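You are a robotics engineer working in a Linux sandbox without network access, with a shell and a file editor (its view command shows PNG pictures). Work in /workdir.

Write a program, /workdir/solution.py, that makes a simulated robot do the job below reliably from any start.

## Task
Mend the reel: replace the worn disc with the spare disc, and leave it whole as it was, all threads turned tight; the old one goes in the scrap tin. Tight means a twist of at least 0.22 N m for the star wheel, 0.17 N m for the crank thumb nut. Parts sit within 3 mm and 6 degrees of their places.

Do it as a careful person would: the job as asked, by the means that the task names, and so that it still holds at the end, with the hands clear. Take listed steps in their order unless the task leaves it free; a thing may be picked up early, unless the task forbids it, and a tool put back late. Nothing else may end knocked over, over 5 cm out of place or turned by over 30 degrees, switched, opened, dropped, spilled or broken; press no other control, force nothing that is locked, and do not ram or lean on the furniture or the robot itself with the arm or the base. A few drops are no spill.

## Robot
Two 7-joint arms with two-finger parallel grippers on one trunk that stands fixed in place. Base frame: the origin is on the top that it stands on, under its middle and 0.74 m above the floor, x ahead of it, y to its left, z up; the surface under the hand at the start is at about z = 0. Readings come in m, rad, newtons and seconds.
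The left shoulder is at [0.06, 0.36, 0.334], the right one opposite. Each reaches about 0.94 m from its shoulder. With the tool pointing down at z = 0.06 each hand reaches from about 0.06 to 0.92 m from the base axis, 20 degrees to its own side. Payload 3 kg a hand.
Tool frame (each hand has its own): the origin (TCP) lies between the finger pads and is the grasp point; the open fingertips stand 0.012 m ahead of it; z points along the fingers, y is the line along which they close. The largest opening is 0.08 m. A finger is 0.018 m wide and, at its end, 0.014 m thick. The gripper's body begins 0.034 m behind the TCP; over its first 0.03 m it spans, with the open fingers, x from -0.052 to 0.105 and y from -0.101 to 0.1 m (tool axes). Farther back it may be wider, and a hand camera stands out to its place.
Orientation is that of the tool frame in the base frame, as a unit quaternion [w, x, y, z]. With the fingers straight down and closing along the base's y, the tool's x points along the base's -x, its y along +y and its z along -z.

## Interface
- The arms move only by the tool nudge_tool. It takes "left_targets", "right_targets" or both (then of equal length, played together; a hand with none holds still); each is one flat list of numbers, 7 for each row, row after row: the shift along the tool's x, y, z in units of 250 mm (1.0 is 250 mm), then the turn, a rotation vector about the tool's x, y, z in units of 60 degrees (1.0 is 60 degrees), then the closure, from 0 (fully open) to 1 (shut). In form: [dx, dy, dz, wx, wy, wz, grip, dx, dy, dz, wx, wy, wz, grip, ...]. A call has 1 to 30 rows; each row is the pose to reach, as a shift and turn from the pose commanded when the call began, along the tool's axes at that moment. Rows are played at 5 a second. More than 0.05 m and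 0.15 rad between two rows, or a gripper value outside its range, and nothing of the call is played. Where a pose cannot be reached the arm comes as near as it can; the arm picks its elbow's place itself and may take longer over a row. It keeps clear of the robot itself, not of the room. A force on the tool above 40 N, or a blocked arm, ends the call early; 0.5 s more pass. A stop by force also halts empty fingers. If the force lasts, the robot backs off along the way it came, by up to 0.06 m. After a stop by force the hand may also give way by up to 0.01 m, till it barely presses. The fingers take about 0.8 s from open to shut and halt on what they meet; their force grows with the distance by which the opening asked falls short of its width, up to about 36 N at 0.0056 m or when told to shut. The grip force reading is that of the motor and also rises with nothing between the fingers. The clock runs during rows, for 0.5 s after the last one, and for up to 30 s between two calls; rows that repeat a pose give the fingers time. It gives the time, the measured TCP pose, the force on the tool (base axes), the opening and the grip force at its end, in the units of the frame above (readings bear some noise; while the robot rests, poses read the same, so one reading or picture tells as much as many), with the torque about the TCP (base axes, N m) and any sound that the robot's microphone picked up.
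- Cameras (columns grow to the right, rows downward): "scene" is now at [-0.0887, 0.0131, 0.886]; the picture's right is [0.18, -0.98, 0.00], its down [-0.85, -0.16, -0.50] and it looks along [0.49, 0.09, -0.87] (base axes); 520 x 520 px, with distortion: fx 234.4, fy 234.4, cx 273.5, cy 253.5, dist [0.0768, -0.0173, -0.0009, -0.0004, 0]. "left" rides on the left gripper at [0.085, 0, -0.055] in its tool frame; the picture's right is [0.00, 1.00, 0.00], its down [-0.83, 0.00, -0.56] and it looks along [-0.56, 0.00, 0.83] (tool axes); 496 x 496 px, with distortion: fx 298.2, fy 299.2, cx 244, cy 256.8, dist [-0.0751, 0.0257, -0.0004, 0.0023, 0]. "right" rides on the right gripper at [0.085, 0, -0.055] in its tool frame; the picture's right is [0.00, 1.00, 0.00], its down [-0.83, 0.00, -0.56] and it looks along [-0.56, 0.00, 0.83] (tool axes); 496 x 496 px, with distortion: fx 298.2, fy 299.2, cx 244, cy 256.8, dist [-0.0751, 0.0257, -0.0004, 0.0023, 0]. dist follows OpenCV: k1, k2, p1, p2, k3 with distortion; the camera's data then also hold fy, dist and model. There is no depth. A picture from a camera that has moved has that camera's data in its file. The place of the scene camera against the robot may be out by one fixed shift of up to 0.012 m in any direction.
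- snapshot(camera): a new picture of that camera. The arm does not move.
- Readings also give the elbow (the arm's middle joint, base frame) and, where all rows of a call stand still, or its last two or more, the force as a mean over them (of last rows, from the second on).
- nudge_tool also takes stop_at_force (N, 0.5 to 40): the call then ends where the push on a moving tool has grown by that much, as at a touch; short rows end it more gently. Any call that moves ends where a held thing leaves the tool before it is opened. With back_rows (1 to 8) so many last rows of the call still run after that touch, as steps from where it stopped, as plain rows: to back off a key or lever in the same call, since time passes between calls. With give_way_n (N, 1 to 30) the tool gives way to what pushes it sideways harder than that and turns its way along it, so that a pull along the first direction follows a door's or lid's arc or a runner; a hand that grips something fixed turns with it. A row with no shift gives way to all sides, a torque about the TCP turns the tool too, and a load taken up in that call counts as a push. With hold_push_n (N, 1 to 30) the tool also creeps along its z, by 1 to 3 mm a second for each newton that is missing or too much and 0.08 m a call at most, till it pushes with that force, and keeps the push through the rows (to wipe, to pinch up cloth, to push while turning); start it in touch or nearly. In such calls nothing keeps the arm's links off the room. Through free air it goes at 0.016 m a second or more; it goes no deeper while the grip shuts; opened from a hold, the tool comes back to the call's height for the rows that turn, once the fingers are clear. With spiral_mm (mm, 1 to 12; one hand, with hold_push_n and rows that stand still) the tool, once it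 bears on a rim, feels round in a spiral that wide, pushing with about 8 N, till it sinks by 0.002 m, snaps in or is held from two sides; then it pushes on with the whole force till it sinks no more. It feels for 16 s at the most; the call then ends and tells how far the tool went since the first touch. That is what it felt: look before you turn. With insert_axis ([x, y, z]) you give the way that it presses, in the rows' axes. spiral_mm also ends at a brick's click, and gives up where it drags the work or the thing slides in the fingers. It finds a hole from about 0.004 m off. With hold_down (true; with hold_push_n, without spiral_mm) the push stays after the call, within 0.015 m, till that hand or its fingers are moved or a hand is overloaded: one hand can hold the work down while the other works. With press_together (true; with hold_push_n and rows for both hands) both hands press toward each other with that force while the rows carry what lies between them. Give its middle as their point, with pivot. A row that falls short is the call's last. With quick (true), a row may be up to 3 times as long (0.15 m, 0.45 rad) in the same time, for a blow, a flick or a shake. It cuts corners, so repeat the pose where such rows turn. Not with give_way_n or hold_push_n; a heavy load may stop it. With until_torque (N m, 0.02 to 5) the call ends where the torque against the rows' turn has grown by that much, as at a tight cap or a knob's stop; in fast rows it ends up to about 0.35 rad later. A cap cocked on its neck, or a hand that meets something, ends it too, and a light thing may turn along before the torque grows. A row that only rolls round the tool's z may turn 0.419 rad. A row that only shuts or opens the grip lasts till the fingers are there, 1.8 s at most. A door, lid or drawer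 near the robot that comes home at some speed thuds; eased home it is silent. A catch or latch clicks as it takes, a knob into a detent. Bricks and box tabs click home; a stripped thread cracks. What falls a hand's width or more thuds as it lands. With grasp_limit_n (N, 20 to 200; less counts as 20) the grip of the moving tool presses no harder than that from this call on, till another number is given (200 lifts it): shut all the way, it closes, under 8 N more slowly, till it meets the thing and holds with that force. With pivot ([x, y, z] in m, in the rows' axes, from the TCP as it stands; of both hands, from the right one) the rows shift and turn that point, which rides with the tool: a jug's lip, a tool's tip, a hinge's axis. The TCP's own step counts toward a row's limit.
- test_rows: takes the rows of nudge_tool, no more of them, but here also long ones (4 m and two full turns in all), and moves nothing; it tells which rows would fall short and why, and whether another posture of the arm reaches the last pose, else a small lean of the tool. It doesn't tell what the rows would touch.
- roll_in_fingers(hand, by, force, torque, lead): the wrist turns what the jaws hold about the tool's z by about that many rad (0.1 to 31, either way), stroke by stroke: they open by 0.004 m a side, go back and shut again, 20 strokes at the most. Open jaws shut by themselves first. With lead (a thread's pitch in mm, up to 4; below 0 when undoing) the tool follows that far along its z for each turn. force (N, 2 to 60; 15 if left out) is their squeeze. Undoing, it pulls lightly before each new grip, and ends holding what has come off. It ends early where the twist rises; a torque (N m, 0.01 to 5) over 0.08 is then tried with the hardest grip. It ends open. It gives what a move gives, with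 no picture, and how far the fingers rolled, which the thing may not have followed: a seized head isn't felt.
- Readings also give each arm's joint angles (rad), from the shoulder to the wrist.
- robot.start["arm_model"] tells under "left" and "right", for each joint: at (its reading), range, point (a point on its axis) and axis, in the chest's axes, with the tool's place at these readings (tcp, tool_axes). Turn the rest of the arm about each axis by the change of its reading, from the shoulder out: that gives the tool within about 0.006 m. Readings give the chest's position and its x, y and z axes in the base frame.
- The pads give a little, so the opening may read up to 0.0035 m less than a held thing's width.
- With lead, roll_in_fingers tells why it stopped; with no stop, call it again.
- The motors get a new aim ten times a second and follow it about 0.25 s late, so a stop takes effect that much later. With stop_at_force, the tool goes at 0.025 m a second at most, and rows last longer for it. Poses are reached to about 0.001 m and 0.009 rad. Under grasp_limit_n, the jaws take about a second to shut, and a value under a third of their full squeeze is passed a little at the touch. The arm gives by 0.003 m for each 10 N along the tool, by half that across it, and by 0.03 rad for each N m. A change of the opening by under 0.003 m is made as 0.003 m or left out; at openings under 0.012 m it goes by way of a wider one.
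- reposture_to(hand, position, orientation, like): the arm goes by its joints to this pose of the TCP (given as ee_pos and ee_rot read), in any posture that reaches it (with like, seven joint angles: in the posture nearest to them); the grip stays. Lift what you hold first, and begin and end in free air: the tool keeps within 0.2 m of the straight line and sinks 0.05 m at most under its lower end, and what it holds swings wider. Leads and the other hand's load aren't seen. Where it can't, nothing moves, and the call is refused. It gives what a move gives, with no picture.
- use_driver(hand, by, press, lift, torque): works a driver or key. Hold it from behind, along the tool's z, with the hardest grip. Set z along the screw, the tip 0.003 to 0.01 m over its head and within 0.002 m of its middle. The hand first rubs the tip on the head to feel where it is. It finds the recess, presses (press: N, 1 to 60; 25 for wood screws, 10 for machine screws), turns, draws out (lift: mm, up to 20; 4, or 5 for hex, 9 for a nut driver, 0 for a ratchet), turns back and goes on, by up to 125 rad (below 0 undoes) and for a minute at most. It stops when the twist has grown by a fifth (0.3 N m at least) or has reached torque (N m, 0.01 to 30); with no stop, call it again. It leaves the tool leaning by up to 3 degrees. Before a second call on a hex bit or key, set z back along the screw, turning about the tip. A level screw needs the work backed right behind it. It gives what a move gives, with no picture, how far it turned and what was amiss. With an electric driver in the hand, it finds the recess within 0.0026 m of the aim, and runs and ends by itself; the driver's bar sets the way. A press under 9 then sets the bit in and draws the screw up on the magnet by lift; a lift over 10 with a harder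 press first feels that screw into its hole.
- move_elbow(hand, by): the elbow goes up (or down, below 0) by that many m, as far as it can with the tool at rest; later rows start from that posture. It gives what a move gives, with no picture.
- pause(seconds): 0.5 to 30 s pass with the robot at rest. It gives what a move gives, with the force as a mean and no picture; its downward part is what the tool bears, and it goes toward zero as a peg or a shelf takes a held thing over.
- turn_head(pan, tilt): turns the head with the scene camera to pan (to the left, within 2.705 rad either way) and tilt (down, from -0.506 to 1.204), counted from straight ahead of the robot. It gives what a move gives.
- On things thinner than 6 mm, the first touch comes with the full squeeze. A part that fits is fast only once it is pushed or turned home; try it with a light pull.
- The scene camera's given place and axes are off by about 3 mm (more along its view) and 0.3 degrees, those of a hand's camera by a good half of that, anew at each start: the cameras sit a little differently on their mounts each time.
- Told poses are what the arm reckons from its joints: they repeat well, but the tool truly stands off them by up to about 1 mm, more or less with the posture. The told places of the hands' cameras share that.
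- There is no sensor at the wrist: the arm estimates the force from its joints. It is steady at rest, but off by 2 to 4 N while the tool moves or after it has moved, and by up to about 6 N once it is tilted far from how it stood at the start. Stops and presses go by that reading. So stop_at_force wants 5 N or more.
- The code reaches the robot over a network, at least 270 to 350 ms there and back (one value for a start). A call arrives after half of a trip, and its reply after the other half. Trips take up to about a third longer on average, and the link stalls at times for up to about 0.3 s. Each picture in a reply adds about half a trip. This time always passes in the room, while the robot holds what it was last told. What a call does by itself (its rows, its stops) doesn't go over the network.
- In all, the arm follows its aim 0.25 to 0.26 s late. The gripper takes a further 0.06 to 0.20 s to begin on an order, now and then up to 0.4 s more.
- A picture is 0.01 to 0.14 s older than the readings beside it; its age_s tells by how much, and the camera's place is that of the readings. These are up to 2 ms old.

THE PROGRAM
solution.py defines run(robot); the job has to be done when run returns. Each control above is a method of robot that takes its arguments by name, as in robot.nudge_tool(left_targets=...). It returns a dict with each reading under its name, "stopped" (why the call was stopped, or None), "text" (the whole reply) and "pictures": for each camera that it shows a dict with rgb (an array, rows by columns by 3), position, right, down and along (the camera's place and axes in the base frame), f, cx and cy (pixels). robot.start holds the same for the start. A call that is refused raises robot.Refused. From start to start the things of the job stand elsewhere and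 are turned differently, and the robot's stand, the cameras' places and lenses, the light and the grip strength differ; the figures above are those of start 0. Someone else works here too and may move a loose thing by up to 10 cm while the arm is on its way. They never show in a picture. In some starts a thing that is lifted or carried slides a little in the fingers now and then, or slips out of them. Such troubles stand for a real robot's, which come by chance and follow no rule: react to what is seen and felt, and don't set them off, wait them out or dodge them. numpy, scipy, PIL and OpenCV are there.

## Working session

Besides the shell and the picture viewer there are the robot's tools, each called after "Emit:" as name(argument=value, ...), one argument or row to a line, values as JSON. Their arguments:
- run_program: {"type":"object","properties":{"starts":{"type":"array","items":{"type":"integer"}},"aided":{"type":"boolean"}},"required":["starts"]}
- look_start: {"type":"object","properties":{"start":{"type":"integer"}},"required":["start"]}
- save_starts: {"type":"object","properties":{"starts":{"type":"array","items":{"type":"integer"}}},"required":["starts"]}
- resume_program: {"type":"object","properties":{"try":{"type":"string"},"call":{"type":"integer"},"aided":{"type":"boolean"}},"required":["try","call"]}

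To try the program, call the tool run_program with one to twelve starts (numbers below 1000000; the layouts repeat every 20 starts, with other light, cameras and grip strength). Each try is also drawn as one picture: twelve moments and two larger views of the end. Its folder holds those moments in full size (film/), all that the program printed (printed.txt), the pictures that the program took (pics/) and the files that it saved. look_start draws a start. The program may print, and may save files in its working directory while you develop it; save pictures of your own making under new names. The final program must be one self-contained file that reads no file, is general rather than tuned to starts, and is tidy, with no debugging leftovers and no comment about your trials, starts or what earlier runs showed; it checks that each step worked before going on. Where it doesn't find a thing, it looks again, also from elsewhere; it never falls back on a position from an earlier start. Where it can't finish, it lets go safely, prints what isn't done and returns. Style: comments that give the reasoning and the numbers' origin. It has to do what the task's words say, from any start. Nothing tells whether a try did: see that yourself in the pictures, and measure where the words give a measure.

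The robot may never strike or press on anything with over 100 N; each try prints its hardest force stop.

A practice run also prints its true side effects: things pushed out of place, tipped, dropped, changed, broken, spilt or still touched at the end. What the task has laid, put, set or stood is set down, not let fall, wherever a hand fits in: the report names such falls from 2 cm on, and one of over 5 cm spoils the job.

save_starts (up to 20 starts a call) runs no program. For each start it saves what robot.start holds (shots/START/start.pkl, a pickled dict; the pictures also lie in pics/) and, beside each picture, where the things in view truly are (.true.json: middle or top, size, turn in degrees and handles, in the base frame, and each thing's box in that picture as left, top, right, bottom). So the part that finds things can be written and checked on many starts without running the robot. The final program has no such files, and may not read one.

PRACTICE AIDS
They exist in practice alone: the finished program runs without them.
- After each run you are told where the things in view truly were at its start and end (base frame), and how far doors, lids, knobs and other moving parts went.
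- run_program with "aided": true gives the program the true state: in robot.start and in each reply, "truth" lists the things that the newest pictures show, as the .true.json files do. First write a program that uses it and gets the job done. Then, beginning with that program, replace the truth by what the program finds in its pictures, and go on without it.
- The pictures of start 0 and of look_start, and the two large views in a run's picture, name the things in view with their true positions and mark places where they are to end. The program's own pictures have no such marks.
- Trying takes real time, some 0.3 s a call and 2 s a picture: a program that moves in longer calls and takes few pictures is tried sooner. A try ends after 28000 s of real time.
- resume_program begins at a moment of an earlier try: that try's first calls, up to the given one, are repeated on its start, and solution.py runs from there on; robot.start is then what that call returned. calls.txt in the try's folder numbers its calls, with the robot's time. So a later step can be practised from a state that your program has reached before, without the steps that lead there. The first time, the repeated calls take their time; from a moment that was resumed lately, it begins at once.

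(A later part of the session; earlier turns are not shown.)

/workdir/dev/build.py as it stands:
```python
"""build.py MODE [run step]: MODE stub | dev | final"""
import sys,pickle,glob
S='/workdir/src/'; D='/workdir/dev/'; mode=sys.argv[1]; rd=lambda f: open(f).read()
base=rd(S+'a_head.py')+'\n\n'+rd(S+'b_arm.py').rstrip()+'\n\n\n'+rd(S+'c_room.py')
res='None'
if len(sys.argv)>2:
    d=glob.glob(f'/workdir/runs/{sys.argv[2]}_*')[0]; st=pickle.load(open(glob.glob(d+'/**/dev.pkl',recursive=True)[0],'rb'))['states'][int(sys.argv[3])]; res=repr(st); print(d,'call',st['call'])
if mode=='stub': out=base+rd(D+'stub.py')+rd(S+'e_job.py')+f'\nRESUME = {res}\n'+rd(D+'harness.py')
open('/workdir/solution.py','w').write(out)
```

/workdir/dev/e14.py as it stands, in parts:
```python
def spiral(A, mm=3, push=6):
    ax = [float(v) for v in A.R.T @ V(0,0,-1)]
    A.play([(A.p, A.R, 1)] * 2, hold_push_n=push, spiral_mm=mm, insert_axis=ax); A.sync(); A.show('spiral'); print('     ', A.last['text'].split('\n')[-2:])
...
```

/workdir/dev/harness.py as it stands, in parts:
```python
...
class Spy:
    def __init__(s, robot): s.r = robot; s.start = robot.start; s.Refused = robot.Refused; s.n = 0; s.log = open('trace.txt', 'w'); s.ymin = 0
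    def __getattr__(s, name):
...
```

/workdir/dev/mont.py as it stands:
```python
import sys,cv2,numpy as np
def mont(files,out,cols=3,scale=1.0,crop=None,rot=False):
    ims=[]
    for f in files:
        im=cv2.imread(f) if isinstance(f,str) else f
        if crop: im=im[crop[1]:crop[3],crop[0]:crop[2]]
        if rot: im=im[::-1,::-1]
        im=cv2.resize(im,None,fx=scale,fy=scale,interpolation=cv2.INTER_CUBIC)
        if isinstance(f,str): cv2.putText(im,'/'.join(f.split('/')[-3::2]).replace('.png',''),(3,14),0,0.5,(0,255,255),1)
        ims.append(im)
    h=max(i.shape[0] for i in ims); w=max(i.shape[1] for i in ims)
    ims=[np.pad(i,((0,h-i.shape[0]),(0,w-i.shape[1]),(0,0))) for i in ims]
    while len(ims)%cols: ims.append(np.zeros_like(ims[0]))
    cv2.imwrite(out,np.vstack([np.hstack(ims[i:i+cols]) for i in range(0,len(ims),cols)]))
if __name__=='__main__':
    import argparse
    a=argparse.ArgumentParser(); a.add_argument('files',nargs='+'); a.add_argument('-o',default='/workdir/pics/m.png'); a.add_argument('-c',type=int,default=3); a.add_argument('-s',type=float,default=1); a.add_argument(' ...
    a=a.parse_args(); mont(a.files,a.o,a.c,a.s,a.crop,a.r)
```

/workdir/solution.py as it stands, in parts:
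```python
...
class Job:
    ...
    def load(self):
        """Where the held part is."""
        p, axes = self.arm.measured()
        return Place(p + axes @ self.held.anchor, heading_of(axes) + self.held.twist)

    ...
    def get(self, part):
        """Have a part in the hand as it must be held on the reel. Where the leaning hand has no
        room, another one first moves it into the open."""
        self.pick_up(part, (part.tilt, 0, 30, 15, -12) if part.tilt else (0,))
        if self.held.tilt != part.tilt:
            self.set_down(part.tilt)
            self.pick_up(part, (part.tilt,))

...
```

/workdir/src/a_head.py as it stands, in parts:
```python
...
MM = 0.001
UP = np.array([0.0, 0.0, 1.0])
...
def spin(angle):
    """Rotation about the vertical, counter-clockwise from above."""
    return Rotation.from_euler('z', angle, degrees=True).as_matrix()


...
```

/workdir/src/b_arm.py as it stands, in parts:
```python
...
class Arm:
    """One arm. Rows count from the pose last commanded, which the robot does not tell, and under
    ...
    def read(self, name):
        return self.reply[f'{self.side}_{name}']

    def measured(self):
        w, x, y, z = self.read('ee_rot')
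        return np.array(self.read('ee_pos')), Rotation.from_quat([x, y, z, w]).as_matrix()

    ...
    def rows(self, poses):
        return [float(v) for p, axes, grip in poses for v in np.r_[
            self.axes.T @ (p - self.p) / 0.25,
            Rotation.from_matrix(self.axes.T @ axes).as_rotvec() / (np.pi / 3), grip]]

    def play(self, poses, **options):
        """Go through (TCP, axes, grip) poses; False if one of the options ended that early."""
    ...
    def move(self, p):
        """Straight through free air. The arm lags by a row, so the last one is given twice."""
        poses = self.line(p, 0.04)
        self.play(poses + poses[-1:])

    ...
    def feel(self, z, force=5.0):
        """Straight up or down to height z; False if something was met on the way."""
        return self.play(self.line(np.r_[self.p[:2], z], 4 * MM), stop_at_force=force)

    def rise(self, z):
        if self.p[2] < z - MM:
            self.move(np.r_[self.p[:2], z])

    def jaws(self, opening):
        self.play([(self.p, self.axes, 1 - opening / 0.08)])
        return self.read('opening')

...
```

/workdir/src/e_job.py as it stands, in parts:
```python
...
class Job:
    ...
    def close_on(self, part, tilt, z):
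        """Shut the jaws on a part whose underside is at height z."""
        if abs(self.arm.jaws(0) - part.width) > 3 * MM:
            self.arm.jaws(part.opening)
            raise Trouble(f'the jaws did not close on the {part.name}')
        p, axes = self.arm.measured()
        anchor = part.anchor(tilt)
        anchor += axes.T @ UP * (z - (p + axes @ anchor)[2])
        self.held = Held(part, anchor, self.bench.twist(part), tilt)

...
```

View /workdir/pics/m.png

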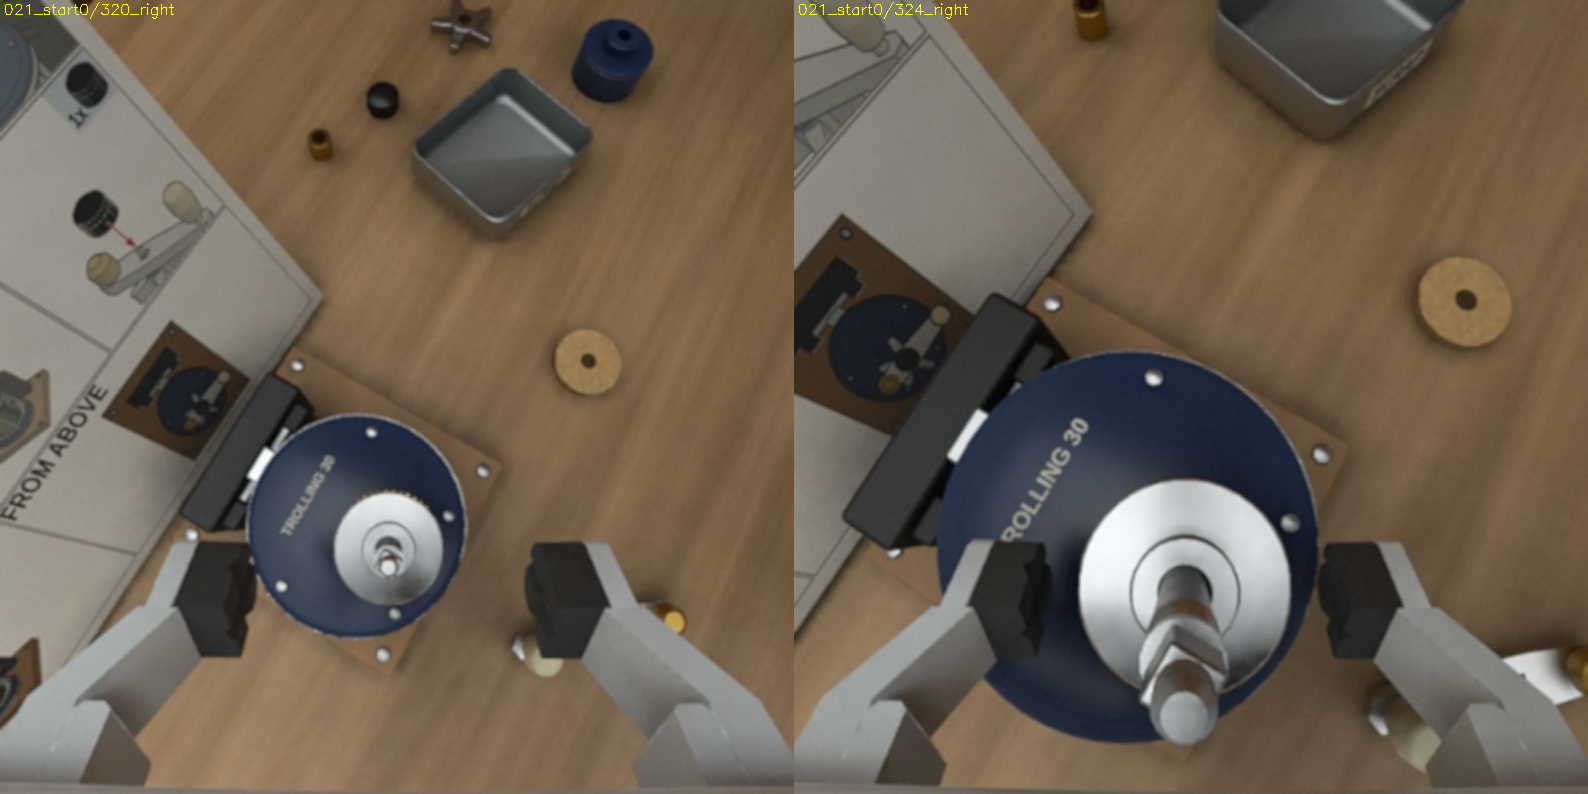

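```bash
cd /workdir; python3 - <<'E'
import cv2,numpy as np,glob
ims=[]
for f in ['runs/021_start0/pics/324_right.png','start0/pics/000_right.png']:
    im=cv2.imread(f)
    im=im[320:430,:,:]
    g=(255*(im/255.)**0.5).astype(np.uint8)
    a=g[:,40:190] if 'runs' in f else g[:,10:160]; b=g[:,310:460] if 'runs' in f else g[:,340:490]
    ims.append(cv2.resize(np.hstack([a,b]),None,fx=5,fy=5,interpolation=cv2.INTER_CUBIC))
cv2.imwrite('pics/m.png',np.vstack(ims))
E
ls runs/003_start0/pics runs/004_start0/pics | head -80
```

```text
runs/003_start0/pics:
000_left.json
000_left.png
000_right.json
000_right.png
000_scene.json
000_scene.png
002_left.json
002_left.png
004_left.json
004_left.png
007_left.json
007_left.png
009_left.json
009_left.png
011_left.json
011_left.png
014_left.json
014_left.png
019_left.json
019_left.png

runs/004_start0/pics:
000_left.json
000_left.png
000_right.json
000_right.png
000_scene.json
000_scene.png
002_left.json
002_left.png
004_left.json
004_left.png
010_left.json
010_left.png
013_left.json
013_left.png
021_right.json
021_right.png
023_right.json
023_right.png
024_left.json
024_left.png
027_right.json
027_right.png
028_left.json
028_left.png
030_right.json
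030_right.png
```

View /workdir/pics/m.png

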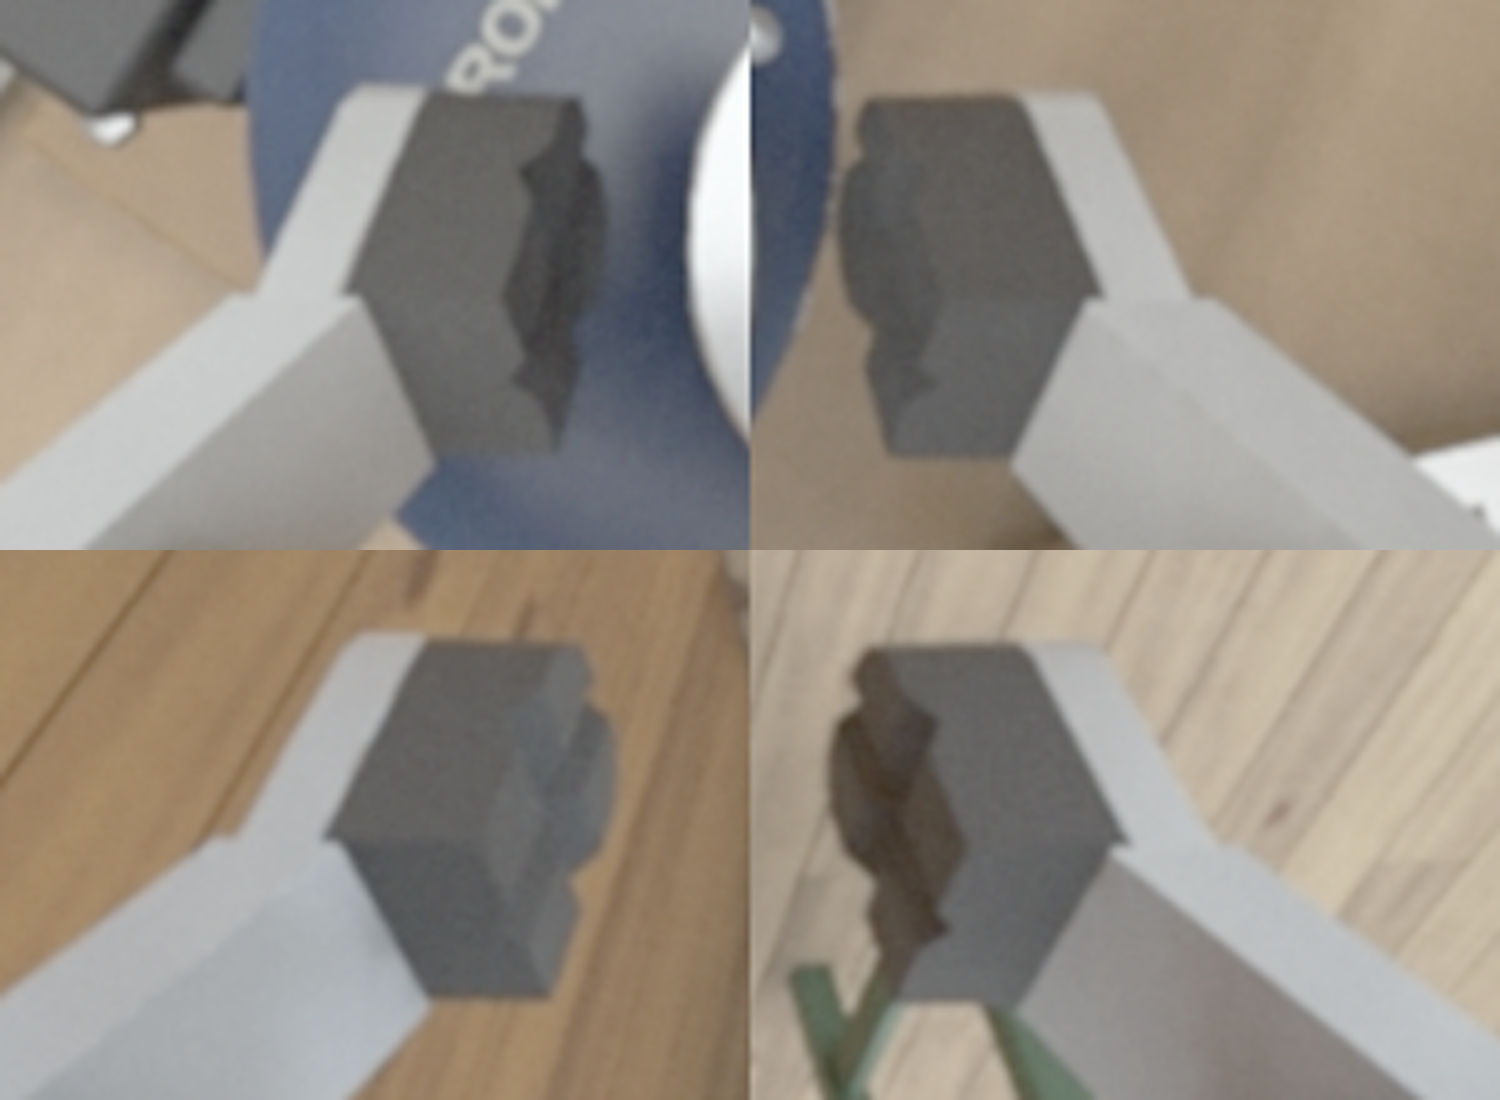

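```bash
cd /workdir; python3 - <<'E'
s=open('src/e_job.py').read()
s=s.replace("""        if abs(self.arm.jaws(0) - part.width) > 3 * MM:
""","""        # The pads have a recess, so they may read up to 5 mm less on the same part.
        if not -5 * MM < self.arm.jaws(0) - part.width < 2.5 * MM:
""")
open('src/e_job.py','w').write(s)
E
python3 dev/build.py stub 021 5
```

```text
/workdir/runs/021_start0 call 270
```

Emit:
resume_program(
  try="021_start0",
  call=270,
  aided=true,
)

```text
start 0: the program ran to its end; ended at 596 s after 1 calls; force stops 0; side effects: none; picture: runs/022_start0/film.png
truly, at the start (base frame, m): spare disc middle [0.291, -0.066, 0.005], turned 71.0 degrees; drag cover middle [0.352, 0.1, 0.115], turned -90.0 degrees; reel crank middle [0.352, 0.087, 0.18], turned -90.0 degrees; star wheel middle [0.352, 0.098, 0.154], turned -90.0 degrees; crank thumb nut middle [0.352, 0.1, 0.177], turned -90.0 degrees; troll scrap top [0.417, -0.176, 0.004], turned -106.0 degrees; leaflet middle [0.576, 0.19, 0.133], turned -92.0 degrees; scrap tin middle [0.417, -0.176, 0.014], turned -106.0 degrees
truly, at the end (base frame, m): spare disc middle [0.291, -0.066, 0.005], turned 71.0 degrees; pressure plate middle [0.352, 0.1, 0.113], turned -90.0 degrees; drag cover middle [0.379, -0.3, 0.018], turned 111.0 degrees; reel crank middle [0.21, 0.088, 0.019], turned 40.0 degrees; star wheel middle [0.5, -0.282, 0.006], turned -117.0 degrees; crank thumb nut middle [0.52, -0.18, 0.008], turned -177.0 degrees; troll scrap top [0.417, -0.176, 0.004], turned -106.0 degrees; scrap tin middle [0.417, -0.176, 0.014], turned -106.0 degrees
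Traceback (most recent call last):
  File "solution.py", line 999, in run
    print(f'step {i} {step.__name__} {part.name} call {robot.n} t {getattr(robot, "t", 0):.0f} shaft', (job.shaft[:2] * 1000).round(2))
                                                                  ^^^^^^^^^^^^^^^^^^^^^^^^^^^^
TypeError: unsupported format string passed to function.__format__

{'spare disc': ([0.291, -0.066, 0.005], 71.0, 0), 'drag cover': ([0.379, -0.3, 0.018], 111.0, 0), 'reel crank': ([0.21, 0.088, 0.019], 40.0, 0), 'star wheel': ([0.5, -0.282, 0.006], -117.0, 0), 'crank thumb nut': ([0.52, -0.18, 0.008], -177.0, 0), 'troll scrap': (None, -106.0, None), 'scrap tin': ([0.417, -0.176, 0.014], -106.0, 0)}
```

```bash
cd /workdir; sed -i 's/s.ymin = 0$/s.ymin = 0; s.t = 0/' dev/harness.py; python3 dev/build.py stub 021 5
```

```text
/workdir/runs/021_start0 call 270
```

Emit:
resume_program(
  try="021_start0",
  call=270,
  aided=true,
)

```text
start 0: the program ran to its end; ended at 640 s after 21 calls; force stops 0; side effects: troll plate is still touched; picture: runs/023_start0/film.png
truly, at the start (base frame, m): spare disc middle [0.291, -0.066, 0.005], turned 71.0 degrees; drag cover middle [0.352, 0.1, 0.115], turned -90.0 degrees; reel crank middle [0.352, 0.087, 0.18], turned -90.0 degrees; star wheel middle [0.352, 0.098, 0.154], turned -90.0 degrees; crank thumb nut middle [0.352, 0.1, 0.177], turned -90.0 degrees; troll scrap top [0.417, -0.176, 0.004], turned -106.0 degrees; leaflet middle [0.576, 0.19, 0.133], turned -92.0 degrees; scrap tin middle [0.417, -0.176, 0.014], turned -106.0 degrees
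truly, at the end (base frame, m): spare disc middle [0.291, -0.066, 0.005], turned 71.0 degrees; pressure plate middle [0.352, 0.099, 0.151], turned -82.0 degrees; drag cover middle [0.379, -0.3, 0.018], turned 111.0 degrees; spacer sleeve middle [0.54, -0.12, 0.008], turned 169.0 degrees; reel crank middle [0.21, 0.088, 0.019], turned 40.0 degrees; crank thumb nut middle [0.52, -0.18, 0.008], turned -177.0 degrees; worn disc middle [0.352, 0.1, 0.101], turned -86.0 degrees; troll scrap top [0.417, -0.176, 0.004], turned -106.0 degrees; leaflet middle [0.576, 0.19, 0.133], turned -92.0 degrees; scrap tin middle [0.417, -0.176, 0.014], turned -106.0 degrees
step 5 remove pressure plate call 0 t 0 shaft [351.9  100.45]
Traceback (most recent call last):
  File "solution.py", line 1000, in run
    step(part)
    ~~~~^^^^^^
  File "solution.py", line 934, in remove
    self.take_off(part)
    ~~~~~~~~~~~~~^^^^^^
  File "solution.py", line 909, in take_off
    self.lift_off()
    ~~~~~~~~~~~~~^^
  File "solution.py", line 777, in lift_off
    raise Trouble(f'the {self.held.part.name} sticks on the shaft')
<run_path>.Trouble: the pressure plate sticks on the shaft

{'spare disc': ([0.291, -0.066, 0.005], 71.0, 0), 'pressure plate': ([0.352, 0.099, 0.151], -82.0, 0), 'drag cover': ([0.379, -0.3, 0.018], 111.0, 0), 'spacer sleeve': ([0.54, -0.12, 0.008], 169.0, 0), 'reel crank': ([0.21, 0.088, 0.019], 40.0, 0), 'star wheel': ([0.5, -0.282, 0.006], -117.0, 0), 'crank thumb nut': ([0.52, -0.18, 0.008], -177.0, 0), 'worn disc': ([0.352, 0.1, 0.101], -86.0, 0), 'troll scrap': (None, -106.0, None), 'leaflet': ([0.576, 0.19, 0.133], -92.0, 0), 'scrap tin': ([0.417, -0.176, 0.014], -106.0, 0)}
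```

```bash
cd /workdir; cut -c1-170 runs/023_start0/trace.txt; grep -n "lift_off" runs/021_start0/trace.txt | cut -c1-150; python3 dev/mont.py runs/023_start0/pics/*right.png -c 2 -s 1.3
```

```text
1 t598 go_to_reel/go_over/rise/move p 381.5 -301.1 340.5 h 140.2 F -1.4 0.6 -1.2 Tz -0.18 w 69.9 ff 0.1 q -0.08 -0.28 -0.01 2.37 0.41 1.72 0.52  
2 t601 reach_seat/go_to_reel/go_over/swing/swing p 350.2 102.9 339.5 h -59.8 F 0.3 -0.3 1.0 Tz -0.06 w 69.9 ff 0.1 q 1.20 0.29 0.03 1.71 -0.58 1.70 -0.77  
3 take_off/reach_seat/go_to_reel/go_over/can_reach test_rows every row is in reach
4 t603 remove/take_off/reach_seat/jaws p 350.5 102.5 339.5 h -60.0 F 0.0 -0.1 1.3 Tz -0.06 w 59.9 ff 0.1  
5 t604 remove/take_off/reach_seat/move p 351.3 102.3 219.2 h -60.1 F 0.7 1.0 -0.2 Tz -0.03 w 59.9 ff 0.1  
6 remove/take_off/reach_seat/look snapshot 1
7 t611 remove/take_off/reach_seat/feel p 351.4 102.7 120.7 h -60.0 F -0.1 -0.2 0.9 Tz -0.04 w 59.9 ff 0.2  
8 t613 remove/take_off/close_on/jaws p 351.1 102.7 120.8 h -60.1 F 0.3 0.2 1.3 Tz -0.1 w 41.4 ff 36.3  
9 t616 remove/take_off/lift_off/feel p 350.5 102.7 159.0 h -60.1 F 0.7 2.3 -0.4 Tz -0.25 w 41.4 ff 36.2 l changed by as much as was asked; the commanded pose now lies on 
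10 t619 remove/take_off/lift_off p 350.5 102.7 159.0 h -59.9 F 1.1 4.1 -8.2 Tz -0.2 w 41.4 ff 35.6  
11 t620 remove/take_off/lift_off/feel p 350.9 102.8 159.0 h -60.0 F 0.6 2.3 -2.3 Tz -0.18 w 41.4 ff 35.2 l changed by as much as was asked; the commanded pose now lies on
12 t623 remove/take_off/lift_off p 350.8 102.8 159.0 h -59.9 F 0.9 5.6 -8.3 Tz -0.15 w 41.4 ff 35.3  
13 t624 remove/take_off/lift_off/feel p 351.0 102.9 159.0 h -60.0 F -0.4 1.5 -1.5 Tz -0.04 w 41.4 ff 35.6 l changed by as much as was asked; the commanded pose now lies o
14 t627 remove/take_off/lift_off p 350.8 102.8 159.0 h -59.9 F 0.8 5.0 -7.4 Tz -0.07 w 41.4 ff 36.1  
15 t628 remove/take_off/lift_off/feel p 351.0 102.9 159.0 h -60.0 F 0.0 0.5 -0.2 Tz -0.01 w 41.4 ff 36.2 l changed by as much as was asked; the commanded pose now lies on
16 t631 remove/take_off/lift_off p 350.7 102.8 159.1 h -59.9 F 0.1 4.9 -7.6 Tz -0.01 w 41.4 ff 35.9  
17 t632 remove/take_off/lift_off/feel p 351.0 102.9 159.1 h -60.0 F 0.0 0.5 -0.9 Tz -0.02 w 41.4 ff 36.3 l changed by as much as was asked; the commanded pose now lies on
18 t635 remove/take_off/lift_off p 350.5 102.6 159.1 h -59.9 F 0.7 2.7 -7.8 Tz -0.12 w 41.4 ff 36.0  
19 t636 remove/take_off/lift_off/feel p 350.9 102.8 159.1 h -60.1 F 0.4 3.1 -1.4 Tz -0.04 w 41.4 ff 35.4 l changed by as much as was asked; the commanded pose now lies on
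20 t639 remove/take_off/lift_off p 350.5 102.7 159.1 h -59.9 F 0.7 3.7 -9.1 Tz -0.05 w 41.4 ff 36.2  
21 _run_module_as_main/_run_code/<module>/look snapshot 2
141:141 t265 remove/take_off/lift_off/feel p 352.4 100.3 205.2 h -54.1 F -0.4 0.3 -1.6 Tz -0.09 w 24.1 ff 36.3  
159:159 t300 remove/take_off/lift_off/feel p 352.8 99.7 203.7 h 269.8 F 0.8 0.9 -2.0 Tz -0.14 w 21.8 ff 36.0  
221:221 t489 remove/take_off/lift_off/feel p 351.6 95.6 205.4 h 0.1 F -0.5 1.0 -1.5 Tz -0.13 w 45.5 ff 35.5  
239:239 t531 remove/take_off/lift_off/feel p 352.0 100.6 204.8 h 30.1 F 0.4 -0.2 -0.4 Tz -0.25 w 16.6 ff 36.3  
257:257 t568 remove/take_off/lift_off/feel p 350.6 101.9 140.1 h -60.0 F 0.5 -0.3 0.0 Tz -0.13 w 54.0 ff 36.0 l changed by as much as was asked; the c
258:258 t570 remove/take_off/lift_off p 350.8 102.5 142.3 h -60.0 F 0.0 0.6 -2.1 Tz -0.12 w 54.0 ff 36.2  
259:259 t572 remove/take_off/lift_off/feel p 350.9 102.2 149.1 h -60.0 F -0.5 1.3 -0.5 Tz -0.03 w 54.0 ff 36.4 l changed by as much as was asked; the 
260:260 t575 remove/take_off/lift_off p 350.7 102.0 150.7 h -60.0 F -0.3 0.9 -1.6 Tz -0.01 w 54.0 ff 36.3  
261:261 t579 remove/take_off/lift_off/feel p 351.2 101.9 207.2 h -60.0 F 0.9 -0.6 -1.2 Tz -0.29 w 54.0 ff 36.2  
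```

View /workdir/pics/m.png

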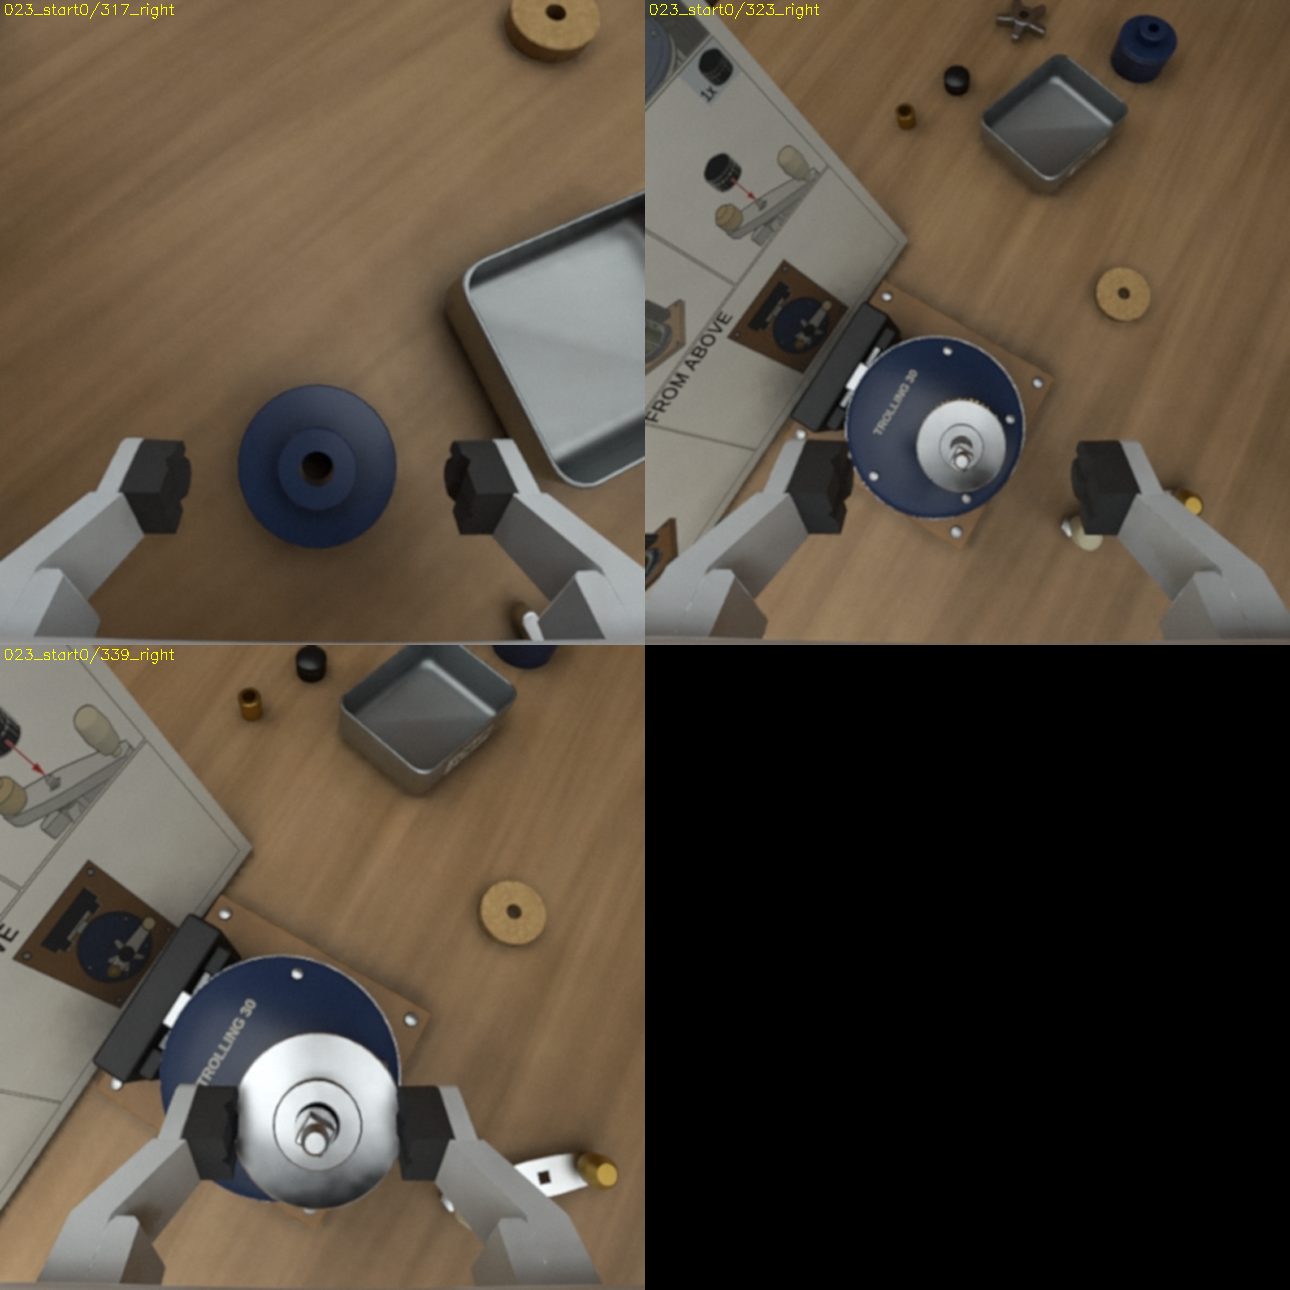

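```bash
cd /workdir; tail -22 runs/023_start0/calls.txt | cut -c1-150; cat > dev/mkexp.py <<'E'
"""mkexp.py FILE: head + arm + experiment"""
import sys,pickle
rd=lambda f: open(f).read()
am=pickle.load(open('/workdir/shots/%s/start.pkl'%(sys.argv[2] if len(sys.argv)>2 else 0),'rb'))['arm_model']
pre='''
def mk(robot):
    robot.start = dict(robot.start, arm_model=%r)
    return Arm(robot, 'right')
def show(A, tag):
    r = A.reply; g = lambda v, k=1, n=1: ' '.join('%%.*f' %% (n, x * k) for x in v)
    print(f"{tag} t{r['t']:.1f} p {g(r['right_ee_pos'], 1000)} cmd {g(A.p, 1000)} F {g(r['right_force'])} Tz {r['right_torque'][2]} w {r['right_opening']*1000:.1f} {(r['stopped'] or '')[:130]}")
def tr(robot, name):
    for t in robot.snapshot(camera='right').get('truth', []):
        if name in t['name']: print('   ', t['name'], t.get('centre'), t['yaw'], t.get('tilt'))
''' % am
open('/workdir/solution.py','w').write(rd('/workdir/src/a_head.py')+'\n\n'+rd('/workdir/src/b_arm.py')+pre+rd(sys.argv[1]))
E
cat > dev/e18.py <<'E'
def run(robot):
    A = mk(robot); A.grip = 1.0; show(A, 'start')
    base = A.p.copy()
    def stick(off):
        A.feel(0.140, 6); show(A, ' down')
        if A.p[2] > 0.145:
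            A.play([(A.p, A.axes, 1)] * 2, hold_push_n=6, spiral_mm=3, insert_axis=(A.axes.T @ -UP).tolist()); A.p, A.axes = A.measured(); show(A, ' sp')
            A.feel(0.140, 6); show(A, ' down')
        A.move(np.r_[base[:2] + np.array(off) * MM, A.p[2]]); show(A, ' side')
        ok = A.feel(0.172, 6); show(A, ' up'); return not ok
    for mode, off in [('s', None), ('s', (0, -1.5)), ('s', (1.5, 0.5)), ('w', (0, -1.5)), ('w', (1.5, 0.5)), ('w', (-1.5, 1.5)), ('s', (-1.5, 1.5))]:
        print('==', mode, off)
        if off and not stick(off): continue
        for k in range(4):
            if mode == 's':
                try: A.play([(A.p, A.axes, 1)] * 2, hold_push_n=4, spiral_mm=3, insert_axis=(A.axes.T @ UP).tolist())
                except robot.Refused as e: print('refused', e); break
                A.p, A.axes = A.measured(); show(A, ' spiral')
            else:
                c = A.p + 1.0 * MM * UP; r = (2 + 0.5 * k) * MM
                A.play([(c + spin(a) @ [r, 0, 0], A.axes, 1) for a in (0, 0, 144, 144, 288, 288, 72, 72, 216, 216)] + [(c, A.axes, 1)]); show(A, ' wig')
            if A.p[2] > 0.171: break
            ok = A.feel(0.172, 6); show(A, ' up')
            if ok: break
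    tr(robot, 'plate')
E
python3 dev/mkexp.py dev/e18.py
```

```text
270 594.8 s snapshot
271 597.7 s nudge_tool
272 600.9 s reposture_to
273 601.3 s test_rows
274 602.6 s nudge_tool
275 604.5 s nudge_tool
276 604.9 s snapshot
277 610.9 s nudge_tool
278 612.7 s nudge_tool
279 616.0 s nudge_tool
280 618.7 s nudge_tool
281 620.1 s nudge_tool
282 622.8 s nudge_tool
283 624.0 s nudge_tool
284 626.7 s nudge_tool
285 628.0 s nudge_tool
286 630.7 s nudge_tool
287 632.1 s nudge_tool
288 634.8 s nudge_tool
289 636.1 s nudge_tool
290 638.8 s nudge_tool
291 639.2 s snapshot
```

Emit:
resume_program(
  try="023_start0",
  call=279,
  aided=true,
)

```text
start 0: the program crashed; ended at 627 s after 1 calls; force stops 0; side effects: troll plate is still touched; picture: runs/024_start0/film.png
truly, at the start (base frame, m): spare disc middle [0.291, -0.066, 0.005], turned 71.0 degrees; drag cover middle [0.352, 0.1, 0.115], turned -90.0 degrees; reel crank middle [0.352, 0.087, 0.18], turned -90.0 degrees; star wheel middle [0.352, 0.098, 0.154], turned -90.0 degrees; crank thumb nut middle [0.352, 0.1, 0.177], turned -90.0 degrees; troll scrap top [0.417, -0.176, 0.004], turned -106.0 degrees; leaflet middle [0.576, 0.19, 0.133], turned -92.0 degrees; scrap tin middle [0.417, -0.176, 0.014], turned -106.0 degrees
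truly, at the end (base frame, m): spare disc middle [0.291, -0.066, 0.005], turned 71.0 degrees; pressure plate middle [0.351, 0.1, 0.199], turned -82.0 degrees; drag cover middle [0.379, -0.3, 0.018], turned 111.0 degrees; spacer sleeve middle [0.54, -0.12, 0.008], turned 169.0 degrees; reel crank middle [0.21, 0.088, 0.019], turned 40.0 degrees; star wheel middle [0.5, -0.282, 0.006], turned -117.0 degrees; crank thumb nut middle [0.52, -0.18, 0.008], turned -177.0 degrees; worn disc middle [0.352, 0.1, 0.101], turned -86.0 degrees; troll scrap top [0.417, -0.176, 0.004], turned -106.0 degrees; leaflet middle [0.576, 0.19, 0.133], turned -92.0 degrees; scrap tin middle [0.417, -0.176, 0.014], turned -106.0 degrees
start t616.0 p 350.4 102.6 158.9 cmd 350.4 102.6 158.9 F 0.7 2.3 -0.4 Tz -0.25 w 41.4 stopped in row 12 (right hand): the force on the tool changed by as much as was asked; the commanded pose now lies on the row's li
== s None
Traceback (most recent call last):
  File "solution.py", line 334, in run
    try: A.play([(A.p, A.axes, 1)] * 2, hold_push_n=4, spiral_mm=3, insert_axis=(A.axes.T @ UP).tolist())
         ~~~~~~^^^^^^^^^^^^^^^^^^^^^^^^^^^^^^^^^^^^^^^^^^^^^^^^^^^^^^^^^^^^^^^^^^^^^^^^^^^^^^^^^^^^^^^^^^
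  File "solution.py", line 235, in play
    raise Trouble('the arm fell short of a pose')
<run_path>.Trouble: the arm fell short of a pose
```

```bash
cd /workdir; python3 - <<'E'
s=open('src/b_arm.py').read()
s=s.replace("""    def rise(self, z):""","""    def spiral(self, way):
        \"\"\"Feel round on a ledge, pushing lightly up or down, till the held part gets past it.\"\"\"
        self.reply = self.robot.nudge_tool(
            **{f'{self.side}_targets': self.rows([(self.p, self.axes, self.grip)] * 2)},
            hold_push_n=6, spiral_mm=3, insert_axis=(self.axes.T @ way).tolist())
        self.p, self.axes = self.measured()

    def rise(self, z):""")
open('src/b_arm.py','w').write(s)
E
cat > dev/e18.py <<'E'
def run(robot):
    A = mk(robot); A.grip = 1.0; show(A, 'start')
    base = A.p.copy()
    def stick(off):
        A.move(np.r_[base[:2], A.p[2]])
        for _ in range(3):
            if A.feel(0.140, 6): break
            show(A, ' down'); A.spiral(-UP); show(A, ' sp')
            if A.p[2] < 0.14: break
        A.move(np.r_[base[:2] + np.array(off) * MM, A.p[2]]); show(A, ' side')
        ok = A.feel(0.172, 6); show(A, ' up'); return not ok
    for mode, off in [('s', None), ('s', (0, -1.5)), ('s', (1.5, 0.5)), ('w', (0, -1.5)), ('w', (1.5, 0.5)), ('w', (-1.5, 1.5)), ('s', (-1.5, 1.5)), ('s', (-2, -1)), ('w', (-2, -1))]:
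        print('==', mode, off)
        if off and not stick(off): continue
        for k in range(4):
            if mode == 's':
                A.spiral(UP); show(A, ' spiral')
            else:
                c = A.p + 1.0 * MM * UP; r = (2 + 0.5 * k) * MM
                A.play([(c + spin(a) @ [r, 0, 0], A.axes, 1) for a in (0, 0, 144, 144, 288, 288, 72, 72, 216, 216)] + [(c, A.axes, 1)]); show(A, ' wig')
            if A.p[2] > 0.171: break
            ok = A.feel(0.172, 6); show(A, ' up')
            if ok: break
    tr(robot, 'plate')
E
python3 dev/mkexp.py dev/e18.py
```

```text
(no output)
```

Emit:
resume_program(
  try="023_start0",
  call=279,
  aided=true,
)

```text
start 0: the program ran to its end; ended at 826 s after 60 calls; force stops 0; side effects: troll plate is still touched; picture: runs/025_start0/film.png
truly, at the start (base frame, m): spare disc middle [0.291, -0.066, 0.005], turned 71.0 degrees; drag cover middle [0.352, 0.1, 0.115], turned -90.0 degrees; reel crank middle [0.352, 0.087, 0.18], turned -90.0 degrees; star wheel middle [0.352, 0.098, 0.154], turned -90.0 degrees; crank thumb nut middle [0.352, 0.1, 0.177], turned -90.0 degrees; troll scrap top [0.417, -0.176, 0.004], turned -106.0 degrees; leaflet middle [0.576, 0.19, 0.133], turned -92.0 degrees; scrap tin middle [0.417, -0.176, 0.014], turned -106.0 degrees
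truly, at the end (base frame, m): spare disc middle [0.291, -0.066, 0.005], turned 71.0 degrees; pressure plate middle [0.352, 0.099, 0.151], turned -82.0 degrees; drag cover middle [0.379, -0.3, 0.018], turned 111.0 degrees; spacer sleeve middle [0.54, -0.12, 0.008], turned 169.0 degrees; reel crank middle [0.21, 0.088, 0.019], turned 40.0 degrees; crank thumb nut middle [0.52, -0.18, 0.008], turned -177.0 degrees; worn disc middle [0.352, 0.101, 0.101], turned -86.0 degrees; troll scrap top [0.417, -0.176, 0.004], turned -106.0 degrees; leaflet middle [0.576, 0.19, 0.133], turned -92.0 degrees; scrap tin middle [0.417, -0.176, 0.014], turned -106.0 degrees
pped in row 2 (right hand): it sank and bears again, or is held from two sides; the commanded pose is now the measured one
 side t773.9 p 349.8 102.9 121.4 cmd 348.4 101.6 120.9 F 5.8 6.4 0.0 Tz 0.04 w 41.4 
 up t776.1 p 350.2 102.4 136.8 cmd 348.4 101.6 136.8 F 2.2 3.2 -1.2 Tz 0.07 w 41.4 stopped in row 6 (right hand): the force on the tool changed by as much as was asked; the commanded pose now lies on the row's lin
 spiral t788.4 p 351.2 103.3 217.0 cmd 351.2 103.3 217.0 F 1.4 0.5 -1.9 Tz -0.26 w 41.4 
== w (-2, -1)
 down t793.0 p 350.2 103.2 176.8 cmd 350.4 102.6 176.8 F -1.0 -0.8 0.7 Tz 0.04 w 41.4 stopped in row 12 (right hand): the force on the tool changed by as much as was asked; the commanded pose now lies on the row's li
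 sp t803.3 p 350.8 104.4 121.1 cmd 350.8 104.4 121.1 F 1.7 -0.4 2.1 Tz -0.24 w 41.4 stopped in row 2 (right hand): it sank and bears again, or is held from two sides; the commanded pose is now the measured one
 side t804.6 p 349.9 102.9 121.2 cmd 348.4 101.6 121.1 F 7.1 5.2 -1.2 Tz -0.13 w 41.4 
 up t806.2 p 350.3 102.4 129.0 cmd 348.4 101.6 129.0 F 2.7 2.9 1.0 Tz -0.02 w 41.4 stopped in row 4 (right hand): the force on the tool changed by as much as was asked; the commanded pose now lies on the row's lin
 wig t809.4 p 350.2 102.4 130.6 cmd 348.4 101.6 130.0 F 6.1 6.2 -1.5 Tz 0.04 w 41.4 
 up t811.1 p 350.1 102.5 138.7 cmd 348.4 101.6 138.7 F 3.1 3.5 1.6 Tz 0.07 w 41.4 stopped in row 4 (right hand): the force on the tool changed by as much as was asked; the commanded pose now lies on the row's lin
 wig t814.2 p 350.2 102.2 140.4 cmd 348.4 101.6 139.7 F 6.2 5.7 0.9 Tz 0.03 w 41.4 
 up t815.9 p 350.2 102.5 145.2 cmd 348.4 101.6 145.2 F 4.1 4.1 -0.6 Tz -0.14 w 41.4 stopped in row 4 (right hand): the force on the tool changed by as much as was asked; the commanded pose now lies on the row's lin
 wig t819.0 p 350.0 103.0 146.9 cmd 348.4 101.6 146.2 F 8.3 6.8 -0.8 Tz -0.13 w 41.4 
 up t820.9 p 350.2 102.3 155.2 cmd 348.4 101.6 155.2 F 3.3 3.6 -1.2 Tz 0.06 w 41.4 stopped in row 4 (right hand): the force on the tool changed by as much as was asked; the commanded pose now lies on the row's lin
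 wig t824.0 p 350.2 102.5 156.9 cmd 348.4 101.6 156.2 F 7.2 7.6 -2.1 Tz -0.01 w 41.4 
 up t825.4 p 350.4 102.4 159.3 cmd 348.4 101.6 159.3 F 4.3 2.1 -0.8 Tz -0.02 w 41.4 stopped in row 3 (right hand): the force on the tool changed by as much as was asked; the commanded pose now lies on the row's lin
    pressure plate [0.352, 0.099, 0.151] -82.0 0
```

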